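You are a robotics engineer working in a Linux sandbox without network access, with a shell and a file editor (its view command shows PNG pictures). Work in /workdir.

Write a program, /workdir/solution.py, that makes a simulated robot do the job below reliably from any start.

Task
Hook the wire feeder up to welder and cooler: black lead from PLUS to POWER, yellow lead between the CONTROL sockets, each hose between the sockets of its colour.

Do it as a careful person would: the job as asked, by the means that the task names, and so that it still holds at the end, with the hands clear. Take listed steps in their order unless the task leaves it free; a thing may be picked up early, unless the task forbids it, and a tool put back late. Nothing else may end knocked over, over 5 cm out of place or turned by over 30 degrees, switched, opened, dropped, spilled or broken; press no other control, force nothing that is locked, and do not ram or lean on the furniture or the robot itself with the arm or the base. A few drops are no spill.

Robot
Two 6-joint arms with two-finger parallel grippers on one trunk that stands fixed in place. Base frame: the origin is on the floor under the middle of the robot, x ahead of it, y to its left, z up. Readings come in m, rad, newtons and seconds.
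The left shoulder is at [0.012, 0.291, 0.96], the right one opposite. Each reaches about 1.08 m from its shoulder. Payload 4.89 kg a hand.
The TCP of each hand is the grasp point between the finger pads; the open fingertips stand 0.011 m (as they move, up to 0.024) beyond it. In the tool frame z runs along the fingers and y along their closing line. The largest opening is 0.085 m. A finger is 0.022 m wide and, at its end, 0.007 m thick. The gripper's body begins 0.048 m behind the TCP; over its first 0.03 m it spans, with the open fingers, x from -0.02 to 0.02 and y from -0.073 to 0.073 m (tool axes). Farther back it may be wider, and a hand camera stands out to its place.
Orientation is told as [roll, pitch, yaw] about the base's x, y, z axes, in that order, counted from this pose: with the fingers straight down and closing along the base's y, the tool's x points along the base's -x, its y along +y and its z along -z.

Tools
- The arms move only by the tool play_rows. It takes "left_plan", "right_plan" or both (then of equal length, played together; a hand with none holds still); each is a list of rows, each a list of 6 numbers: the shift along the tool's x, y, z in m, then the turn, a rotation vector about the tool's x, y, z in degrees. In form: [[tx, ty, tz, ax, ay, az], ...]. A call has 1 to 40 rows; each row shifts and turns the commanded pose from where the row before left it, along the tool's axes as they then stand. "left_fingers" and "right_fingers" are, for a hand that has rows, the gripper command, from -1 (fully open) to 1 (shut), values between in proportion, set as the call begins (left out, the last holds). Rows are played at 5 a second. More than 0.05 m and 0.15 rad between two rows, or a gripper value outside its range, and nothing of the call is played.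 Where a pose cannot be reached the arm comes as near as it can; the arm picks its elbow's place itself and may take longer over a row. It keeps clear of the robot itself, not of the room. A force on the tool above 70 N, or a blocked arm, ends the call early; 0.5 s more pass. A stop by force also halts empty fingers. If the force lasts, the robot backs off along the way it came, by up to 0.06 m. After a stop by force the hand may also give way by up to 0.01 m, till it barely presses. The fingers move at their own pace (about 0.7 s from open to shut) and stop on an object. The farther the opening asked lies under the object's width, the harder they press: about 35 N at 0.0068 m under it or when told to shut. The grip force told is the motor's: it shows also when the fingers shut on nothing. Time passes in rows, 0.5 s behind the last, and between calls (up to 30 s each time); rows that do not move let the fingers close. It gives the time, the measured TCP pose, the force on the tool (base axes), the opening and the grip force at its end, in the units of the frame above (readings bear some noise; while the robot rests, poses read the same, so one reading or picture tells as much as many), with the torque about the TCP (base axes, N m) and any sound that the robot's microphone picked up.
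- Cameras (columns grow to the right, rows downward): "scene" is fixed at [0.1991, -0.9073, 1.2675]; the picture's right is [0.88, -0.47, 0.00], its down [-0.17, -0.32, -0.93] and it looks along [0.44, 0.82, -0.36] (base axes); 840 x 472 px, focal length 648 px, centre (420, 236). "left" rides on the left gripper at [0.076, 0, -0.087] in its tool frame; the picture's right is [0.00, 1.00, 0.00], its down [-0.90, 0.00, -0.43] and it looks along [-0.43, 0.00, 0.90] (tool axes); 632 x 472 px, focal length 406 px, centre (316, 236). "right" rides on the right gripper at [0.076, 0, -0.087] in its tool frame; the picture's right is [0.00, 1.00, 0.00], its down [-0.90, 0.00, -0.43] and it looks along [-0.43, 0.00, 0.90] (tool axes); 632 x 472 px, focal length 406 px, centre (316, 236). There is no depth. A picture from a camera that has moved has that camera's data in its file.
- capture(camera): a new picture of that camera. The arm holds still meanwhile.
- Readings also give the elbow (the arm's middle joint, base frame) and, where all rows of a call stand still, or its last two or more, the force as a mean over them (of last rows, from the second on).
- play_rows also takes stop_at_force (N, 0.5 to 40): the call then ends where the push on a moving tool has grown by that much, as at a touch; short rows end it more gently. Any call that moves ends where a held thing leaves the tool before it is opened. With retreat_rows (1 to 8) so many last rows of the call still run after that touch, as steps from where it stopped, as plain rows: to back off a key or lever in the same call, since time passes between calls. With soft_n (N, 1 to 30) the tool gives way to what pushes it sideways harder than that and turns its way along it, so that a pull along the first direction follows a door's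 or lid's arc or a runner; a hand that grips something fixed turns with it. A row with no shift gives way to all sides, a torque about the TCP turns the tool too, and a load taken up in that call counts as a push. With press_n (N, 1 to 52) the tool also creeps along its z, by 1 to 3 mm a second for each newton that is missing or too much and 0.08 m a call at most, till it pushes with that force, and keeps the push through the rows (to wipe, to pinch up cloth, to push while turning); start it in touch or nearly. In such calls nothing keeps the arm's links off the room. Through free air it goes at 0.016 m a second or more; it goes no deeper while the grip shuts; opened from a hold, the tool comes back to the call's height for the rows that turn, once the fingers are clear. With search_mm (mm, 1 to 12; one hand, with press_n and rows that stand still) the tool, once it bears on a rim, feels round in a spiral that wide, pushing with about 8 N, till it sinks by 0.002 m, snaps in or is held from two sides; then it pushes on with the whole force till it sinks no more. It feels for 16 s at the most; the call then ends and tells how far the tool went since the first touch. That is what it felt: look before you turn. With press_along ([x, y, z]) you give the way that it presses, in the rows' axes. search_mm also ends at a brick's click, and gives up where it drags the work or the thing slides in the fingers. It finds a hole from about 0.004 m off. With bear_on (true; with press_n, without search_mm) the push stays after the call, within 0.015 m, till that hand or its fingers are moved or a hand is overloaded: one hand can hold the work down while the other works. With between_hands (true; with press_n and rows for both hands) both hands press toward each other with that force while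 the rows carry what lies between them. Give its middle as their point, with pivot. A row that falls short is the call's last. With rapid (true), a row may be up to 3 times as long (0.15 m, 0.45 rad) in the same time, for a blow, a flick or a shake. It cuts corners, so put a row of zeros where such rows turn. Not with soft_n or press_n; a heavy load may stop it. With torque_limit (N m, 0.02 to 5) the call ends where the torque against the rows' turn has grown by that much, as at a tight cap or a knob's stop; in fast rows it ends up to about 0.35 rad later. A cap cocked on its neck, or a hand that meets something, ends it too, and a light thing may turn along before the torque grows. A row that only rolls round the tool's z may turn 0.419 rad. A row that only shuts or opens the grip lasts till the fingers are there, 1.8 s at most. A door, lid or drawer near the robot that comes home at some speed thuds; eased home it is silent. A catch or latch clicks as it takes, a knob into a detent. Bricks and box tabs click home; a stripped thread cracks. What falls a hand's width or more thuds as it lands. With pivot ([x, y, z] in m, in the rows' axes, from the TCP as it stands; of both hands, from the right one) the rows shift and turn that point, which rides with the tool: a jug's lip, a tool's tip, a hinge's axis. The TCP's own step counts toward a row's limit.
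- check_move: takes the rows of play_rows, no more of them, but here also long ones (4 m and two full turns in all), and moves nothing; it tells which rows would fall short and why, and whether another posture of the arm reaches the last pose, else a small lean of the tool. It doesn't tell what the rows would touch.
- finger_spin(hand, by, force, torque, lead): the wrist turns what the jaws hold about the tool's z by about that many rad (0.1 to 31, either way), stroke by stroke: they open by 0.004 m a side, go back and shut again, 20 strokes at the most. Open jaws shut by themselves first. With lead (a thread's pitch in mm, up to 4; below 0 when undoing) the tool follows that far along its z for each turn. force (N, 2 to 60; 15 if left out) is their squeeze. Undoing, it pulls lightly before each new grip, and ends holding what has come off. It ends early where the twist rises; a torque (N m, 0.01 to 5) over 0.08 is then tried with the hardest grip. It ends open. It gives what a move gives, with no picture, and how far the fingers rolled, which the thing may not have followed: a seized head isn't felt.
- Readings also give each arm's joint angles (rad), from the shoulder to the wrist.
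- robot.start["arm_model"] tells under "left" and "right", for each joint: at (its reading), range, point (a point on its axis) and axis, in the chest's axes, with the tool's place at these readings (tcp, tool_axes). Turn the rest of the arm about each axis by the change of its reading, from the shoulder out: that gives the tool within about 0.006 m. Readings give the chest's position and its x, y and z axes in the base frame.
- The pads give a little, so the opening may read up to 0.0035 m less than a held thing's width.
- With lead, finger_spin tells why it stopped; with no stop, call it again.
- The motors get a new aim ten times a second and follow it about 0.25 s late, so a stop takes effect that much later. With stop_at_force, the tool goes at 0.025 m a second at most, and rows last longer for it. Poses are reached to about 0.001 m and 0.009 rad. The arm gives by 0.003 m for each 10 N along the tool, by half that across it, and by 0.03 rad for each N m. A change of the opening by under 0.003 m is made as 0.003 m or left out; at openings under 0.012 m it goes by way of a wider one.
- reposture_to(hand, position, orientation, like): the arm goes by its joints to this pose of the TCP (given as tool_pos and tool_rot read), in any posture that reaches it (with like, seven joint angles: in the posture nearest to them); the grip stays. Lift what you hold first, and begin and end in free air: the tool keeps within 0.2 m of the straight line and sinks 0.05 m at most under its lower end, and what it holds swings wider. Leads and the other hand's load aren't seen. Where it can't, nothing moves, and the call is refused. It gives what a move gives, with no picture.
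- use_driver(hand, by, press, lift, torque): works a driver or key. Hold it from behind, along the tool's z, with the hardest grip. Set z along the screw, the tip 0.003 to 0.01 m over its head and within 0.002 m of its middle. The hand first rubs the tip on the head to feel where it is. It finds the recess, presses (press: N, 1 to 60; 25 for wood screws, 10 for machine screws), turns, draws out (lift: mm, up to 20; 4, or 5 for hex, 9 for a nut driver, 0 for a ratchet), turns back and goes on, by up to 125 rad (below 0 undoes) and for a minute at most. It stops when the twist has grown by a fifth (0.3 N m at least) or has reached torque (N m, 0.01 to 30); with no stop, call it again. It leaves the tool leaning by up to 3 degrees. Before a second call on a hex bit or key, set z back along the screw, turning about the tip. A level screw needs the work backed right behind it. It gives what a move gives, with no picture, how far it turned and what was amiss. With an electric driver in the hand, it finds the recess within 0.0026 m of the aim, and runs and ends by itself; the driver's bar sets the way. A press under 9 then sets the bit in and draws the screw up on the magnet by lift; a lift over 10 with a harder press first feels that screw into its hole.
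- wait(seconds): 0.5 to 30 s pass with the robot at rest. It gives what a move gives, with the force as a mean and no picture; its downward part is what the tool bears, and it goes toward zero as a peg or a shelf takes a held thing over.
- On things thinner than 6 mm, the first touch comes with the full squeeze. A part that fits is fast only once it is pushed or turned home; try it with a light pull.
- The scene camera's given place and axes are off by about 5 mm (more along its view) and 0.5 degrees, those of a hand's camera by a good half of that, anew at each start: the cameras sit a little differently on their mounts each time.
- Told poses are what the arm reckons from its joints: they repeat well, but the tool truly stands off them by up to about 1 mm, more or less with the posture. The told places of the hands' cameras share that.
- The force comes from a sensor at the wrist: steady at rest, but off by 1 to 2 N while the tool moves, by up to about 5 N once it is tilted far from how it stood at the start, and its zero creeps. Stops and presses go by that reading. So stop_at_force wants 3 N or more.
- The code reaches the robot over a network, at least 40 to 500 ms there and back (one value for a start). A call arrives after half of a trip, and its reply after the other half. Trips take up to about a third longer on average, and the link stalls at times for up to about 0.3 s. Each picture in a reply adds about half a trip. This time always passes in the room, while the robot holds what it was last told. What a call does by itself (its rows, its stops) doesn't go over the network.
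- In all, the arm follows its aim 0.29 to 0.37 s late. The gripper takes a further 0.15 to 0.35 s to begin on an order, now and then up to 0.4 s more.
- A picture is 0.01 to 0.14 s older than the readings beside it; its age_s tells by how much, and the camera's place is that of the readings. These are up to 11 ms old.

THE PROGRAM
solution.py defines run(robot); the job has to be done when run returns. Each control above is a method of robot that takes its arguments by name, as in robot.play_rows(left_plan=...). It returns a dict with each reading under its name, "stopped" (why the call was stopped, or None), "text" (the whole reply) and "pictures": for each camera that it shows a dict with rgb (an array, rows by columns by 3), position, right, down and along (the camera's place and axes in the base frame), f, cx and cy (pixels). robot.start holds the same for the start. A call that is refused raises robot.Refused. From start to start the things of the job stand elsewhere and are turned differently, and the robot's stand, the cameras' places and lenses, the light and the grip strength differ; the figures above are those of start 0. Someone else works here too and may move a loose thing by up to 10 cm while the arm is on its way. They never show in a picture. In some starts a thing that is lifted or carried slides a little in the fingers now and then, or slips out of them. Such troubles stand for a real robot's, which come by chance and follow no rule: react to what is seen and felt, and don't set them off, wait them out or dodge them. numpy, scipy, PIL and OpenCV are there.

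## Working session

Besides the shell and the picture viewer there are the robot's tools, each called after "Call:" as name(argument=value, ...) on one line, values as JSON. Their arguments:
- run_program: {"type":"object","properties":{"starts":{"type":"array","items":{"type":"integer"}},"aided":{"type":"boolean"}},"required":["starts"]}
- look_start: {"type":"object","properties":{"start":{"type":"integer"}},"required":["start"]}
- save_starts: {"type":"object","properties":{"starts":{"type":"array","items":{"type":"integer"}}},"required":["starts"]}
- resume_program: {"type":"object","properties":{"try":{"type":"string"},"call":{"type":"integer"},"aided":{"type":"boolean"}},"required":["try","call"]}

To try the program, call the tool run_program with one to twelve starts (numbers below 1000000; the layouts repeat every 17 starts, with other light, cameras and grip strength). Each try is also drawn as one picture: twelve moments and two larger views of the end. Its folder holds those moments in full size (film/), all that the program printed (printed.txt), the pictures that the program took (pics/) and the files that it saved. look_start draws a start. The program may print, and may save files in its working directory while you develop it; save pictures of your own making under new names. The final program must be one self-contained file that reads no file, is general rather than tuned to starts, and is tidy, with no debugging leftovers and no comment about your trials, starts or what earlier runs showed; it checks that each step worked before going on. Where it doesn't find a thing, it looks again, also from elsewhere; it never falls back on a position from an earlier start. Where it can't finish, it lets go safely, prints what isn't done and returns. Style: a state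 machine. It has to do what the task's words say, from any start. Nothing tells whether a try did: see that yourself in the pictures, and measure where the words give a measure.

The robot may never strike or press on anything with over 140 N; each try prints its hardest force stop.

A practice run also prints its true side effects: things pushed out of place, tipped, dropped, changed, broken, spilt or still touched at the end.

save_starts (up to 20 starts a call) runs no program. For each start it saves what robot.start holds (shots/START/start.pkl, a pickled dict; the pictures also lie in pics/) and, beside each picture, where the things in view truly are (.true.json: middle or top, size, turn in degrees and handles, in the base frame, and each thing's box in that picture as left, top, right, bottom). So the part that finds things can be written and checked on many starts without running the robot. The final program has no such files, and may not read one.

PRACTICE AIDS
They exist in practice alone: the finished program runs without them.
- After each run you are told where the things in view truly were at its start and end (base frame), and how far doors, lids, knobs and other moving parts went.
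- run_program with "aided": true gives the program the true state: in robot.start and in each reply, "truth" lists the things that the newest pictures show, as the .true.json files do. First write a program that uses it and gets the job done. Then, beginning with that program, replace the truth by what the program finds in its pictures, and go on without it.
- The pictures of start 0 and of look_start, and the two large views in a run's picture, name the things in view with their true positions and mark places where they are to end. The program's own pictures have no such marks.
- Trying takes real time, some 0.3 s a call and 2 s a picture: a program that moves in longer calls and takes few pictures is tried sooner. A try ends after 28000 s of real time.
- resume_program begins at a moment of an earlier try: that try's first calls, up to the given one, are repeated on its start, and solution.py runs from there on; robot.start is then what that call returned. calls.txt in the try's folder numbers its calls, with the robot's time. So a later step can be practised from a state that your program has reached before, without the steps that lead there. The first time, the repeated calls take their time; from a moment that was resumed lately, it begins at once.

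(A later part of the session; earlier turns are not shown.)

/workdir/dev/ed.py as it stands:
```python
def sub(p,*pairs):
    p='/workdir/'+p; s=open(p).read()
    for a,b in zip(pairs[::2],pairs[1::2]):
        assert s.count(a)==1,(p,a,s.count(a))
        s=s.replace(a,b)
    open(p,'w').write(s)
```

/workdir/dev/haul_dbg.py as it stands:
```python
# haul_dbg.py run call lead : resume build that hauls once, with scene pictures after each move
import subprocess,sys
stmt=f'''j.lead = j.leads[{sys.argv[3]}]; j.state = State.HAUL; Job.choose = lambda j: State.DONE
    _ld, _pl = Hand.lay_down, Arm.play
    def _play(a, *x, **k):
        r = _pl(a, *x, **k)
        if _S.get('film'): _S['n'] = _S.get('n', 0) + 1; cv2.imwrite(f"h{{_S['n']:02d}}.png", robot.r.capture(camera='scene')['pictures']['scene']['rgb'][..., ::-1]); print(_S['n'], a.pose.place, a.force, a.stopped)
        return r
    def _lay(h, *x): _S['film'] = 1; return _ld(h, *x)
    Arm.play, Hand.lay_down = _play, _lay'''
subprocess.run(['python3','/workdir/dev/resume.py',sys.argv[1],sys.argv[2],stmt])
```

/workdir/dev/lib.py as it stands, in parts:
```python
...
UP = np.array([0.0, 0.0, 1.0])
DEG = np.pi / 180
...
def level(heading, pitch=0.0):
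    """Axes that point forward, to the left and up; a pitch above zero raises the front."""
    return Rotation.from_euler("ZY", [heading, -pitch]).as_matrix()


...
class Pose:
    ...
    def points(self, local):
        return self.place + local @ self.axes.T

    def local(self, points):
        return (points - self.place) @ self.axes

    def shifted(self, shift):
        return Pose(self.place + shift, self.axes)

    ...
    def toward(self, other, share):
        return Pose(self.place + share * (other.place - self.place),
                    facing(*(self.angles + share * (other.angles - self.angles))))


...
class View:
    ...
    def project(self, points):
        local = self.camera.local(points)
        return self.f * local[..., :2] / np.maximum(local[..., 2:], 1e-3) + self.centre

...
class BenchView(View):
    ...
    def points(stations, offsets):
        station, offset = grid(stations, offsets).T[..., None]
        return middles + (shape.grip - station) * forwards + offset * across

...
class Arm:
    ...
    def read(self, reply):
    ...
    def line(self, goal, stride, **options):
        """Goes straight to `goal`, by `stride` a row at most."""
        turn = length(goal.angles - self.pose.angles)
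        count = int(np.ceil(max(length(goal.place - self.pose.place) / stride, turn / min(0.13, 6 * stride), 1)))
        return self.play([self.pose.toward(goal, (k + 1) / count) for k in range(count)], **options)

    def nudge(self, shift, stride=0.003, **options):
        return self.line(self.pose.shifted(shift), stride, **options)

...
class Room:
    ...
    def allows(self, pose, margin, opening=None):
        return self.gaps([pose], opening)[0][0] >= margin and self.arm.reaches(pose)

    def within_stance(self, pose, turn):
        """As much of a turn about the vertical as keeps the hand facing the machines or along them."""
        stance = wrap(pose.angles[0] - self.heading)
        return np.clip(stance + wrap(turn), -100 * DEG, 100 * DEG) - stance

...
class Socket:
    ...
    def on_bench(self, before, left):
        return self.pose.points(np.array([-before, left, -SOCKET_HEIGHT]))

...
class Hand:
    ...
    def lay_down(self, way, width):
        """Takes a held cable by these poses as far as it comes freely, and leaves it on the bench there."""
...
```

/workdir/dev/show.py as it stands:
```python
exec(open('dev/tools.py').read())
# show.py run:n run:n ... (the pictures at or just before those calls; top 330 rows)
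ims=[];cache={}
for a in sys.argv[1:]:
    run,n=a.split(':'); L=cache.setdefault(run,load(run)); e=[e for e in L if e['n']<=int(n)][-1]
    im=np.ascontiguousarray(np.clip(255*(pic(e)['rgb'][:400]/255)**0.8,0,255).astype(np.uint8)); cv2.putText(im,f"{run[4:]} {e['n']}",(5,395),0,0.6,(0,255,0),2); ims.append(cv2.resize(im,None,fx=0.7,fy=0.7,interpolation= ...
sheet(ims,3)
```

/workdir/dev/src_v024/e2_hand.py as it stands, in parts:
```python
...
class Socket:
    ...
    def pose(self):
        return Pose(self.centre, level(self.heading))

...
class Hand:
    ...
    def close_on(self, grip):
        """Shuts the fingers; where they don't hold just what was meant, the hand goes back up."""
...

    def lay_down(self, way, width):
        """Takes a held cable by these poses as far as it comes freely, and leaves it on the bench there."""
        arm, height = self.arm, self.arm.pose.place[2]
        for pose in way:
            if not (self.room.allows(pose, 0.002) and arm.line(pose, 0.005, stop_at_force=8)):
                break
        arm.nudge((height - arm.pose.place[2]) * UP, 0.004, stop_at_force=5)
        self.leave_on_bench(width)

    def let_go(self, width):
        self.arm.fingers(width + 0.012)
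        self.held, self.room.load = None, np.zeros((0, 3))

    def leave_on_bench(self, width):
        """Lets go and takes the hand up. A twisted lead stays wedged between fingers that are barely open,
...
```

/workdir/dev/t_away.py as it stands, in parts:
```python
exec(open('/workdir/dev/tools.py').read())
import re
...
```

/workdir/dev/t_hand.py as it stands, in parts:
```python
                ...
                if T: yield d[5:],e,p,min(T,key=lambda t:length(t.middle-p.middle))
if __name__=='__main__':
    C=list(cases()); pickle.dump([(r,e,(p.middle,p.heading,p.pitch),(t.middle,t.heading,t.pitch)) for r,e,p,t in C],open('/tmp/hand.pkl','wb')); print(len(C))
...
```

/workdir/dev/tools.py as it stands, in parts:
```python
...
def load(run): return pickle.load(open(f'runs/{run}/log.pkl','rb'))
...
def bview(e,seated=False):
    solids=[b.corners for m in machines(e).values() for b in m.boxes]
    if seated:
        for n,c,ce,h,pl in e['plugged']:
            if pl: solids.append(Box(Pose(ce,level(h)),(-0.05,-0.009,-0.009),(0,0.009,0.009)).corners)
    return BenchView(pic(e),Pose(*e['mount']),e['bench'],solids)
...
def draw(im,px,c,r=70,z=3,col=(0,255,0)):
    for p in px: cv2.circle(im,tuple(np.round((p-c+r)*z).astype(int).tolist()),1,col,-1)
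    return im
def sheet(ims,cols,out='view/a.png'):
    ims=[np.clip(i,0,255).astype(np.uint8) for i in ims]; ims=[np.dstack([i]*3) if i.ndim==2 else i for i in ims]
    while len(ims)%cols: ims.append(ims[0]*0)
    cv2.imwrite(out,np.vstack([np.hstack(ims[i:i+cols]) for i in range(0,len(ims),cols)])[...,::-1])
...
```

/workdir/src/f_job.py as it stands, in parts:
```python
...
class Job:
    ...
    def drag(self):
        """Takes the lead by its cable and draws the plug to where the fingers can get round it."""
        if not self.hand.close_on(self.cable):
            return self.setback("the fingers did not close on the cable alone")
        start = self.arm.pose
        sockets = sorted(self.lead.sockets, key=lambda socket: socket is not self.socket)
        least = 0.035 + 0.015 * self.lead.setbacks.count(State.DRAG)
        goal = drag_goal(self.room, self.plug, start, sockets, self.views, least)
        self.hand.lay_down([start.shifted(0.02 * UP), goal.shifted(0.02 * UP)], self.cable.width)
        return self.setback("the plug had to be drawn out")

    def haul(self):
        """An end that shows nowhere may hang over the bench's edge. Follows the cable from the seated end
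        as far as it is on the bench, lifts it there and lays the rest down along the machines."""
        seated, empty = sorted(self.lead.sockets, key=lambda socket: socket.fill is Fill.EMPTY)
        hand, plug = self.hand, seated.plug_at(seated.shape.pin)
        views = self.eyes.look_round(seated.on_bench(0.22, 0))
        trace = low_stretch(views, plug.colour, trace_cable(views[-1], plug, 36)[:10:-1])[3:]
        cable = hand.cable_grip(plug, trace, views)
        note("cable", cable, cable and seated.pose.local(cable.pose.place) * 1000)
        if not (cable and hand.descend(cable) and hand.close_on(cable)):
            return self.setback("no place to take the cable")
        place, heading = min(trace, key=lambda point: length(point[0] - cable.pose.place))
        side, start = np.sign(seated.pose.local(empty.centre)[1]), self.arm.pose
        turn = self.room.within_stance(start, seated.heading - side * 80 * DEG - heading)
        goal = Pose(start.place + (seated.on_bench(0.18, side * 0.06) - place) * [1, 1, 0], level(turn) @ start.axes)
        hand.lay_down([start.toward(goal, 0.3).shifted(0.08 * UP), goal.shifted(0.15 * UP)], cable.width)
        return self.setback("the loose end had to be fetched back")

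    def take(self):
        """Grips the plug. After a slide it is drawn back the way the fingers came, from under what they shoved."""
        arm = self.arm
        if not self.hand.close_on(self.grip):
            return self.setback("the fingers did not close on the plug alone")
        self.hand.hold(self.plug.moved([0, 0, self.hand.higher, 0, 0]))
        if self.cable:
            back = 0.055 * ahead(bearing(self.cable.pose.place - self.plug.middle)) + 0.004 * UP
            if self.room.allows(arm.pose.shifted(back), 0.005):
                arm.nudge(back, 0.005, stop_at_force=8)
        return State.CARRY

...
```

Call:
resume_program(try="024_start92", call=270)

```text
start 92: the program ran to its end; ended at 603 s after 27 calls; force stops 0; side effects: none; picture: runs/025_start92/film.png
truly, at the start (base frame, m): black lead middle [0.488, -0.034, 0.746]; black plug middle [0.467, 0.092, 0.75], turned -19.0 degrees; black plug middle [0.581, 0.053, 0.75], turned -19.0 degrees; yellow lead middle [0.616, -0.258, 0.744]; yellow plug middle [0.648, -0.136, 0.749], turned -43.0 degrees; yellow plug middle [0.735, -0.219, 0.749], turned -43.0 degrees; blue hose middle [0.666, -0.255, 0.747]; blue plug middle [0.708, -0.134, 0.748], turned -46.0 degrees; blue plug middle [0.789, -0.222, 0.748], turned -47.0 degrees; red hose middle [0.66, -0.379, 0.75]; red plug middle [0.677, -0.254, 0.75], turned -39.0 degrees; red plug middle [0.778, -0.326, 0.748], turned -37.0 degrees; welder middle [0.69, 0.206, 0.891], turned -45.0 degrees; wire feeder middle [0.856, 0.023, 0.808], turned -46.0 degrees
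truly, at the end (base frame, m): black lead middle [0.557, -0.04, 0.766]; black plug middle [0.583, 0.095, 0.785], turned -44.0 degrees; black plug middle [0.686, -0.025, 0.785], turned -46.0 degrees; yellow lead middle [0.598, -0.077, 0.769]; yellow plug middle [0.63, 0.052, 0.785], turned -45.0 degrees; yellow plug middle [0.728, -0.063, 0.786], turned -46.0 degrees; blue hose middle [0.586, -0.172, 0.752]; blue plug middle [0.696, -0.109, 0.749], turned -88.0 degrees; blue plug middle [0.702, -0.218, 0.748], turned -83.0 degrees; red hose middle [0.697, -0.294, 0.754]; red plug middle [0.646, -0.374, 0.606], turned 54.0 degrees; red plug middle [0.81, -0.14, 0.786], turned 130.0 degrees; water cooler middle [1.027, -0.137, 0.881], turned -50.0 degrees; yellow clamp bar middle [1.007, -0.463, 0.746], turned 45.0 degrees; wire feeder middle [0.856, 0.023, 0.808], turned -46.0 degrees
RESULT ['cooler RETURN', 'feeder IN', 'cooler SUPPLY'] red:HAUL rounds 0 clock 603
```

```bash
cd /workdir && cat runs/025_start92/log.txt | cut -c1-140; cat > dev/hs.py <<'E'
import cv2,glob,sys,numpy as np
x0,y0,x1,y1=map(int,sys.argv[2:6]); ims=[cv2.imread(f)[y0:y1,x0:x1] for f in sorted(glob.glob(f'/workdir/runs/{sys.argv[1]}/h[0-9]*.png'))]
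c=4
while len(ims)%c: ims.append(ims[0]*0)
cv2.imwrite('/workdir/view/a.png',np.vstack([np.hstack(ims[i:i+c]) for i in range(0,len(ims),c)]))
E
python3 dev/hs.py 025_start92 380 60 740 472
```

```text
   [4] cable grip open 19 lean 6 clutter 0.00 [-261.8, -3.0, -19.7]
   [11] touch True -0.8
   [13] opening 6.0
1 [ 0.6632 -0.3128  0.8467] [-0.4 -0.3 -0.9] None
2 [ 0.7319 -0.3022  0.9167] [ 0.5  0.9 -1.6] None
3 [ 0.7309 -0.3024  0.7684] [0.4 0.4 2.3] None
4 [ 0.7309 -0.3025  0.7684] [ 0.16 -0.3   1.42] None
5 [ 0.7317 -0.3029  0.7799] [-0.6 -0.8  0.4] None
6 [ 0.7316 -0.3031  0.7801] [-0.22 -0.89  0.55] None
   [19] shed 70.0
7 [ 0.7406 -0.3161  0.9288] [-0.1 -0.2  0.2] None
red hose: the loose end had to be fetched back
[20] t=603 haul -> CHOOSE
```

View /workdir/view/a.png

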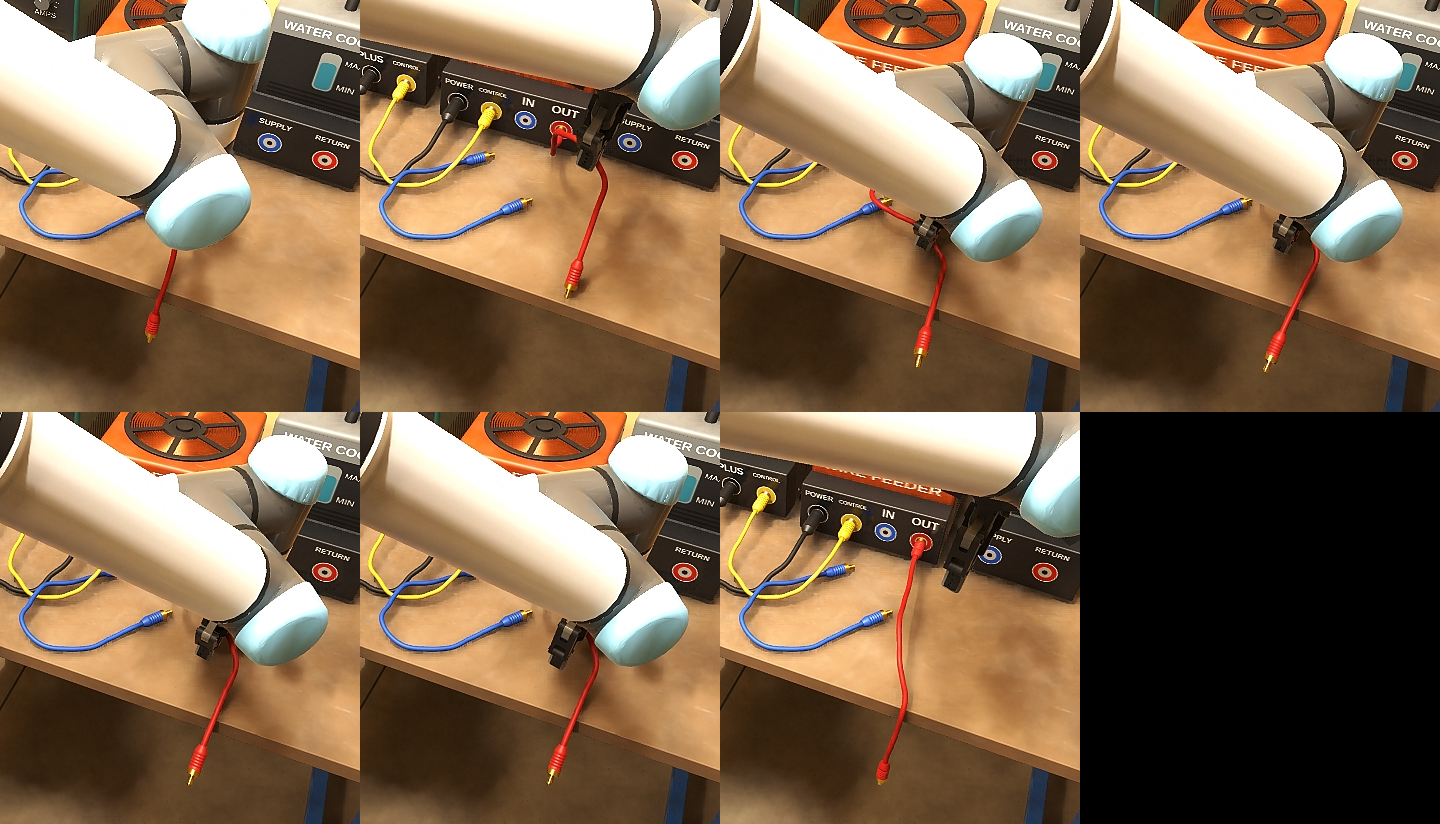

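```bash
cd /workdir && python3 - <<'E'
exec(open('dev/ed.py').read())
sub('src/f_job.py','''        turn = self.room.within_stance(start, seated.heading - side * 80 * DEG - heading)
        goal = Pose(start.place + (seated.on_bench(0.18, side * 0.06) - place) * [1, 1, 0], level(turn) @ start.axes)
        hand.lay_down([start.toward(goal, 0.3).shifted(0.08 * UP), goal.shifted(0.15 * UP)], cable.width)
''','''        for swing in (100, 80, 55):
            axes = level(self.room.within_stance(start, seated.heading - side * swing * DEG - heading)) @ start.axes
            high, low = (Pose(start.place - place + seated.on_bench(before, side * aside) + height * UP, axes)
                         for before, aside, height in ((0.13, 0.1, 0.19), (0.19, 0, 0.03)))
            if self.room.allows(high, 0.01) and self.room.allows(low, 0.01):
                break
        hand.lay_down([start.toward(high, 0.3).shifted(0.03 * UP), high, low], cable.width)
''')
E
python3 dev/haul_dbg.py 024_start92 270 2
```

```text
1900 lines
```

Call:
resume_program(try="024_start92", call=270)

```text
start 92: the program ran to its end; ended at 610 s after 30 calls; force stops 0; side effects: none; picture: runs/026_start92/film.png
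truly, at the start (base frame, m): black lead middle [0.488, -0.034, 0.746]; black plug middle [0.467, 0.092, 0.75], turned -19.0 degrees; black plug middle [0.581, 0.053, 0.75], turned -19.0 degrees; yellow lead middle [0.616, -0.258, 0.744]; yellow plug middle [0.648, -0.136, 0.749], turned -43.0 degrees; yellow plug middle [0.735, -0.219, 0.749], turned -43.0 degrees; blue hose middle [0.666, -0.255, 0.747]; blue plug middle [0.708, -0.134, 0.748], turned -46.0 degrees; blue plug middle [0.789, -0.222, 0.748], turned -47.0 degrees; red hose middle [0.66, -0.379, 0.75]; red plug middle [0.677, -0.254, 0.75], turned -39.0 degrees; red plug middle [0.778, -0.326, 0.748], turned -37.0 degrees; welder middle [0.69, 0.206, 0.891], turned -45.0 degrees; wire feeder middle [0.856, 0.023, 0.808], turned -46.0 degrees
truly, at the end (base frame, m): black lead middle [0.557, -0.04, 0.766]; black plug middle [0.583, 0.095, 0.785], turned -44.0 degrees; black plug middle [0.686, -0.025, 0.785], turned -46.0 degrees; yellow lead middle [0.598, -0.077, 0.769]; yellow plug middle [0.63, 0.052, 0.785], turned -45.0 degrees; yellow plug middle [0.728, -0.063, 0.786], turned -46.0 degrees; blue hose middle [0.586, -0.172, 0.752]; blue plug middle [0.696, -0.109, 0.749], turned -88.0 degrees; blue plug middle [0.702, -0.218, 0.748], turned -83.0 degrees; red hose middle [0.72, -0.236, 0.778]; red plug middle [0.824, -0.219, 0.749], turned 118.0 degrees; red plug middle [0.809, -0.14, 0.786], turned 128.0 degrees; wire feeder middle [0.856, 0.023, 0.808], turned -46.0 degrees; water cooler middle [1.027, -0.137, 0.881], turned -50.0 degrees; yellow clamp bar middle [1.007, -0.463, 0.746], turned 45.0 degrees
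RESULT ['cooler RETURN', 'feeder IN', 'cooler SUPPLY'] red:HAUL rounds 0 clock 609
```

```bash
cd /workdir && cat runs/026_start92/log.txt | cut -c1-140; python3 dev/hs.py 026_start92 380 60 740 440
```

```text
   [4] cable grip open 19 lean 6 clutter 0.00 [-261.5, -3.7, -19.7]
   [11] touch True -0.8
   [13] opening 5.6
1 [ 0.6831 -0.3104  0.8524] [-0.8 -0.7  0. ] None
2 [ 0.7945 -0.2941  0.952 ] [-0.4  3.7 -6.4] None
3 [ 0.6807 -0.2659  0.7969] [-0.1 -0.6  0.7] None
4 [ 0.6799 -0.2654  0.7678] [-2.1  0.9  3.7] None
5 [ 0.6803 -0.2657  0.7667] [-0.66 -0.15  0.99] None
6 [ 0.6819 -0.2665  0.7784] [-0.5 -0.2 -0.3] None
7 [ 0.6819 -0.2665  0.7782] [-0.21 -0.09 -0.16] None
   [21] shed 70.0
8 [ 0.6947 -0.2755  0.9276] [-0.1 -0.1  0.1] None
red hose: the loose end had to be fetched back
[22] t=609 haul -> CHOOSE
```

View /workdir/view/a.png

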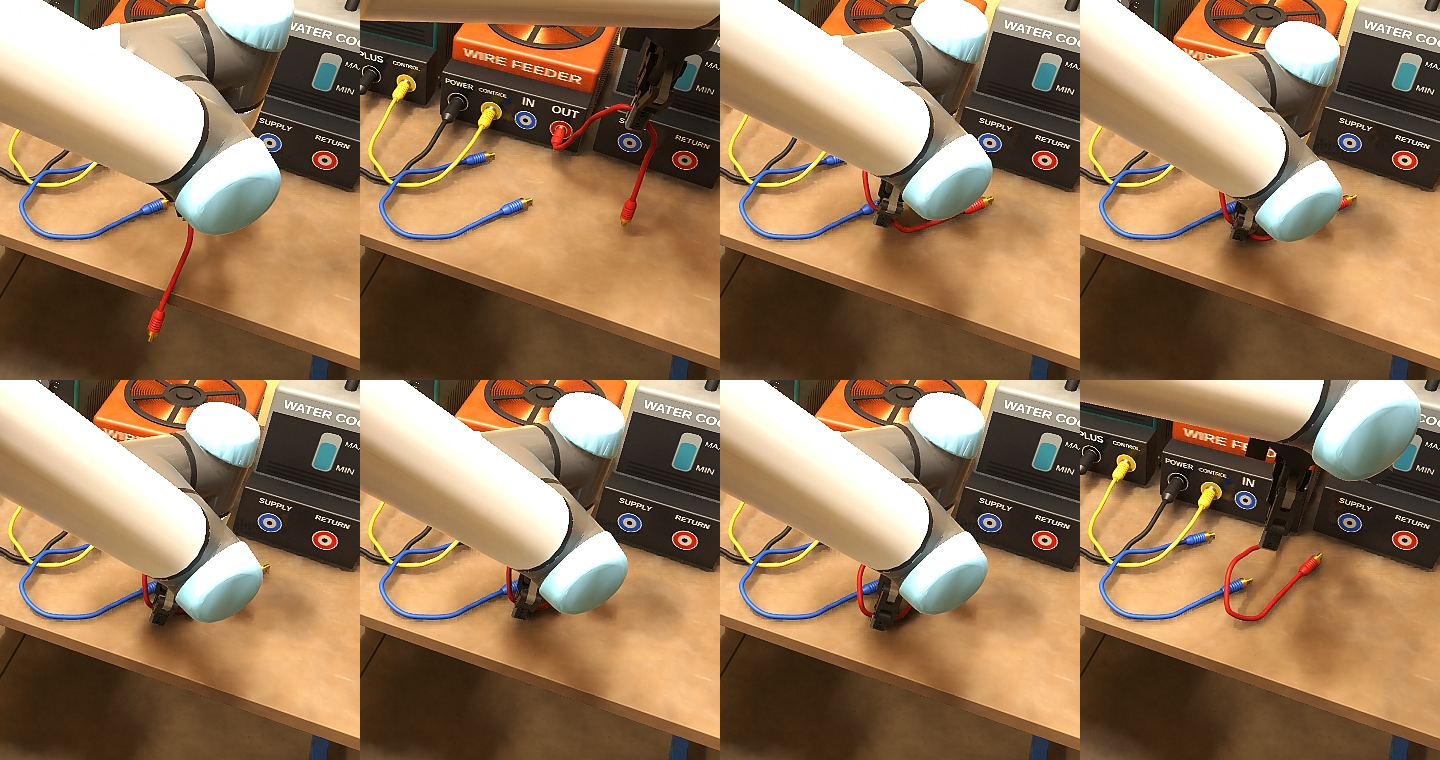

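```bash
cd /workdir && python3 - <<'E'
exec(open('dev/ed.py').read())
sub('src/f_job.py','((0.13, 0.1, 0.19), (0.19, 0, 0.03))','((0.135, 0.075, 0.18), (0.19, -0.01, 0.03))',
'''        hand.lay_down([start.toward(high, 0.3).shifted(0.03 * UP), high, low], cable.width)
''','''        hand.draw([start.toward(high, 0.3).shifted(0.03 * UP), high])
        hand.draw([low])
        hand.lay_down(cable)
''','''        self.hand.lay_down([start.shifted(0.02 * UP), goal.shifted(0.02 * UP)], self.cable.width)
''','''        self.hand.draw([start.shifted(0.02 * UP), goal.shifted(0.02 * UP)])
        self.hand.lay_down(self.cable)
''','''            if self.room.allows(arm.pose.shifted(back), 0.005):
                arm.nudge(back, 0.005, stop_at_force=8)
''','''            self.hand.draw([self.arm.pose.shifted(back)])
''','''        arm = self.arm
        if not self.hand.close_on(self.grip):
''','''        if not self.hand.close_on(self.grip):
''')
s=open('src/e2_hand.py').read()
a=s.index('    def lay_down(self'); b=s.index('    def let_go(self')
s=s[:a]+'''    def draw(self, way):
        """Takes what the hand holds by these poses, as far as there is room and it comes freely."""
        return all(self.room.allows(pose, 0.002) and self.arm.line(pose, 0.005, stop_at_force=8) for pose in way)

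    def lay_down(self, grip):
        """Lowers a held cable to the height at which it was taken, and leaves it."""
        self.arm.nudge((grip.pose.place[2] + 0.001 - self.arm.pose.place[2]) * UP, 0.004, stop_at_force=5)
        self.leave_on_bench(grip.width)

'''+s[b:]
open('src/e2_hand.py','w').write(s)
E
for s in 110 93; do echo "== $s"; sed -n '/search blue/,/aim -> INSERT/p' runs/024_start$s/log.txt | grep -v "locate\|push\|touch\|opening\|roll\|hold\|likeness\|shed\|t=\|away" | cut -c1-125 | head -$((s==110?48:22)); done
```

```text
== 110
   [335] search blue sc 1.00 at [-32, -61, 8] c.SUPPLY h -3 p -0 ; blue sc 1.00 at [-52, -80, 8] f.IN h 11 p -0 
   [335] pair_up feeder IN; blue sc 1.00 at [-52, -80, 8] f.IN h 11 p -0 
   [339] plug_grip grip open 22 lean 28 clutter 0.20
   [343] cable grip open 13 lean 6 clutter 0.02 43.6
   [387] search blue sc 0.97 at [-30, -76, 8] c.SUPPLY h -24 p -0 
   [387] pair_up cooler SUPPLY; blue sc 0.97 at [-30, -76, 8] c.SUPPLY h -24 p -0 
   [391] plug_grip grip open 28 lean 28 clutter 1.20
   [395] cable grip open 13 lean 6 clutter 0.52 43.8
blue hose: no place to take the cable
   [409] search blue sc 0.87 at [-30, -76, 8] c.SUPPLY h -28 p -0 
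   [409] pair_up cooler SUPPLY; blue sc 0.87 at [-30, -76, 8] c.SUPPLY h -28 p -0 
   [413] plug_grip grip open 28 lean 28 clutter 1.19
   [417] cable grip open 19 lean 22 clutter 0.39 99.1
   [424] drag 830.4 [-31.0, -76.1] [-70.0, 90.0, 0.0] 591.7
   [426] stop: stopped in row 4 (right hand): the force on the tool changed by as muc heard: None 
blue hose: the plug had to be drawn out
   [444] search blue sc 0.63 at [-144, 86, 8] c.SUPPLY h -146 p -0 
   [444] pair_up cooler SUPPLY; blue sc 0.63 at [-144, 86, 8] c.SUPPLY h -146 p -0 
blue hose: nothing lies where a plug seemed to
   [455] search blue sc 0.88 at [-30, -77, 8] c.SUPPLY h -24 p -0 
   [455] pair_up cooler SUPPLY; blue sc 0.88 at [-30, -77, 8] c.SUPPLY h -24 p -0 
   [459] plug_grip grip open 28 lean 28 clutter 1.11
   [463] cable grip open 19 lean 22 clutter 0.38 99.0
blue hose: no place to take the cable
   [480] search blue sc 0.92 at [-29, -82, 8] c.SUPPLY h -30 p -0 
   [480] pair_up cooler SUPPLY; blue sc 0.92 at [-29, -82, 8] c.SUPPLY h -30 p -0 
   [484] plug_grip grip open 28 lean 28 clutter 2.00
   [488] cable grip open 19 lean 22 clutter 0.37 156.9
   [497] drag 0.0 [-30.4, -81.7] [-20.0, 130.0, 0.0] 493.2
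   [499] stop: stopped in row 5 (right hand): the force on the tool changed by as muc heard: None 
blue hose: the plug had to be drawn out
   [517] search blue sc 0.66 at [-27, -88, 8] c.SUPPLY h -32 p -0 
   [517] pair_up cooler SUPPLY; blue sc 0.66 at [-27, -88, 8] c.SUPPLY h -32 p -0 
   [521] plug_grip grip open 28 lean 28 clutter 2.00
   [525] cable grip open 19 lean 22 clutter 0.38 175.0
   [534] drag 0.0 [-28.9, -87.0] [-10.0, 160.0, 0.0] 538.5
   [536] stop: stopped in row 7 (right hand): the force on the tool changed by as muc heard: None 
blue hose: the plug had to be drawn out
   [550] search blue sc 0.97 at [-26, -90, 8] c.SUPPLY h -39 p -0 
   [550] pair_up cooler SUPPLY; blue sc 0.97 at [-26, -90, 8] c.SUPPLY h -39 p -0 
   [554] plug_grip None
   [558] cable grip open 13 lean 6 clutter 0.38 140.5
blue hose: no place to take the cable
   [575] search blue sc 0.95 at [-27, -95, 8] c.SUPPLY h -37 p -0 
   [575] pair_up cooler SUPPLY; blue sc 0.95 at [-27, -95, 8] c.SUPPLY h -37 p -0 
   [579] plug_grip None
   [583] cable grip open 13 lean 22 clutter 0.23 156.8
blue hose: no place to take the cable
== 93
   [321] search blue sc 1.00 at [-33, -61, 8] c.SUPPLY h -3 p -0 ; blue sc 1.00 at [-52, -80, 8] f.IN h 12 p -0 
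   [321] pair_up feeder IN; blue sc 1.00 at [-52, -80, 8] f.IN h 12 p -0 
   [325] plug_grip grip open 22 lean 28 clutter 0.13
   [329] cable grip open 16 lean 6 clutter 0.00 43.7
   [372] search blue sc 0.86 at [-30, -77, 8] c.SUPPLY h -21 p -0 
   [372] pair_up cooler SUPPLY; blue sc 0.86 at [-30, -77, 8] c.SUPPLY h -21 p -0 
   [376] plug_grip grip open 28 lean 28 clutter 1.04
   [380] cable grip open 19 lean 22 clutter 0.56 89.2
blue hose: no place to take the cable
   [395] search blue sc 0.95 at [-28, -83, 8] c.SUPPLY h -30 p -0 
   [395] pair_up cooler SUPPLY; blue sc 0.95 at [-28, -83, 8] c.SUPPLY h -30 p -0 
   [399] plug_grip grip open 28 lean 28 clutter 2.00
   [403] cable grip open 19 lean 22 clutter 0.57 156.5
blue hose: no place to take the cable
   [424] search blue sc 0.68 at [-28, -87, 8] c.SUPPLY h -26 p -0 
   [424] pair_up cooler SUPPLY; blue sc 0.68 at [-28, -87, 8] c.SUPPLY h -26 p -0 
   [428] plug_grip grip open 28 lean 28 clutter 2.00
   [438] stop: stopped in row 6 (right hand): the force on the tool changed by as muc heard: None 
blue hose: the lead caught on something
   [439] stop: stopped in row 4 (right hand): the force on the tool changed by as muc heard: None 
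   [452] search blue sc 0.92 at [-28, -85, 8] c.SUPPLY h -32 p -0 
   [452] pair_up cooler SUPPLY; blue sc 0.92 at [-28, -85, 8] c.SUPPLY h -32 p -0 
```

```bash
cd /workdir && python3 dev/show.py 024_start110:335 024_start110:387 024_start110:391 024_start110:393 024_start110:395 024_start110:583 024_start93:372 024_start93:378 024_start93:452; grep -A9 "^\[59[0-9]\]" runs/024_start110/log.txt | grep -v "locate\|push" | cut -c1-120 | head -24
```

```text
[591] t=1136 follow -> CHOOSE
   [600] search blue sc 0.95 at [-28, -62, 8] c.SUPPLY h -31 p -0 
   [600] pair_up cooler SUPPLY; blue sc 0.95 at [-28, -62, 8] c.SUPPLY h -31 p -0 
   [604] likeness 1.0 blue sc 0.64 at [-28, -62, 8] c.SUPPLY h -32 p 0 
   [604] plug_grip grip open 22 lean 28 clutter 0.00
[604] t=1159 find -> DESCEND
   [611] touch True -1.4
[612] t=1173 descend -> GRIP
   [613] opening 16.0
[613] t=1175 take -> CARRY
```

View /workdir/view/a.png

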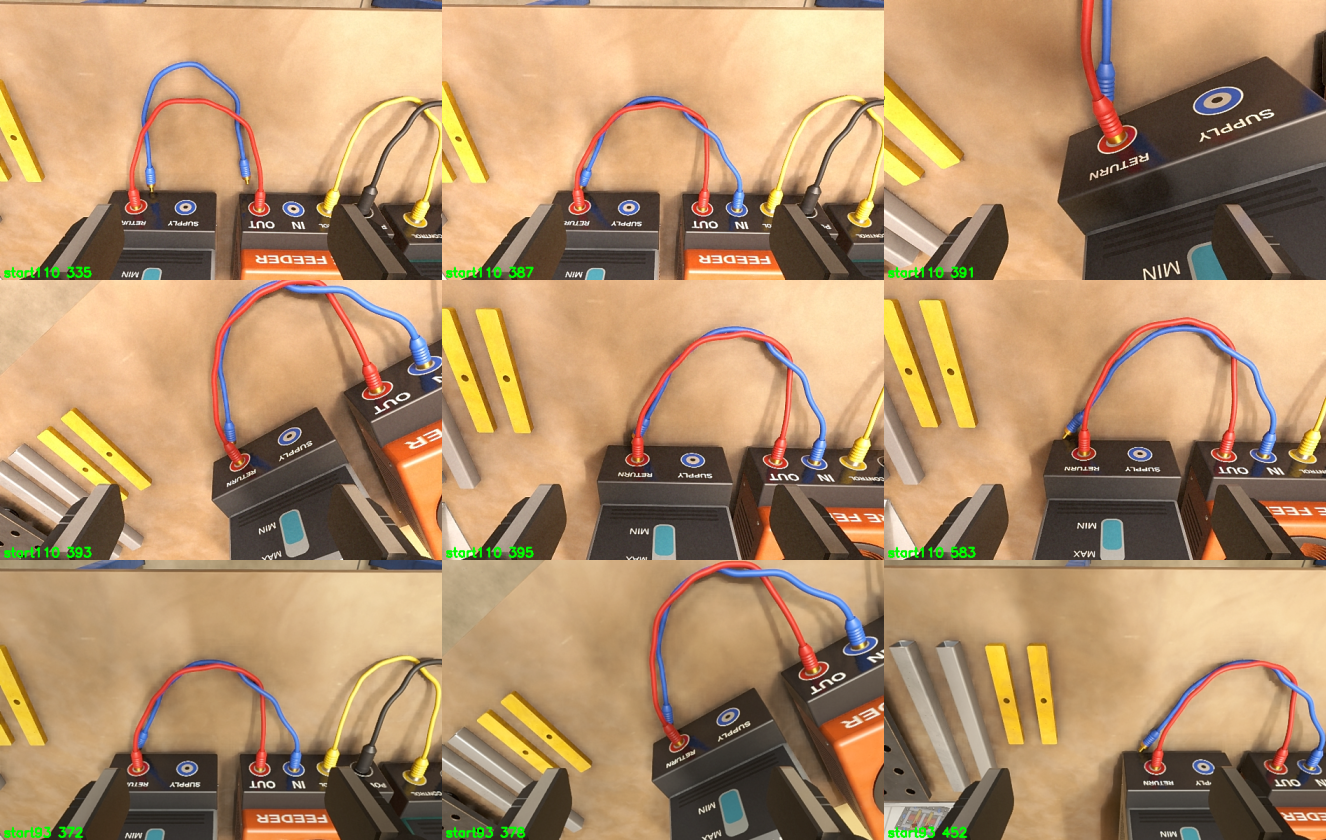

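```bash
cd /workdir && cat > dev/rect.py <<'E'
exec(open('dev/tools.py').read())
def rectified(e,scale=560,x=(-0.33,0.02),y=(0.27,-0.42)):
    v=bview(e); n,c,ce,h,_=[q for q in e['plugged'] if q[0]=='feeder IN'][0]
    row=Pose(np.r_[ce[:2],e['bench']+0.005],level(h))
    X,Y=np.meshgrid(np.arange(x[1],x[0],-1/scale),np.arange(y[0],y[1],-1/scale),indexing='ij')
    px=v.project(row.points(np.stack([X,Y,0*X],-1))).astype(np.float32)
    im=cv2.remap(v.rgb.astype(np.uint8),px[...,0],px[...,1],cv2.INTER_LINEAR)
    for n,c,ce,h,_ in e['plugged']:
        p=row.local(ce); col={'red':(255,0,0),'blue':(0,80,255),'yellow':(255,255,0),'black':(255,255,255)}[c]
        cv2.circle(im,(int((y[0]-p[1])*scale),int((x[1]-p[0])*scale)),4,col,-1)
    return im
if __name__=='__main__':
    ims=[]
    runs={}
    for d in sorted(glob.glob('runs/02[034]_start*')): runs[int(d.split('start')[1])%17]=d[5:]
    for k in sorted(runs):
        L=load(runs[k]); e=[e for i,e in enumerate(L) if e['state']=='find' and e['colour']=='red'][0]
        im=rectified(e); cv2.putText(im,f'L{k}',(3,190),0,0.6,(0,255,0),2); ims.append(im)
    sheet(ims,4)
E
python3 dev/rect.py
```

```text
(no output)
```

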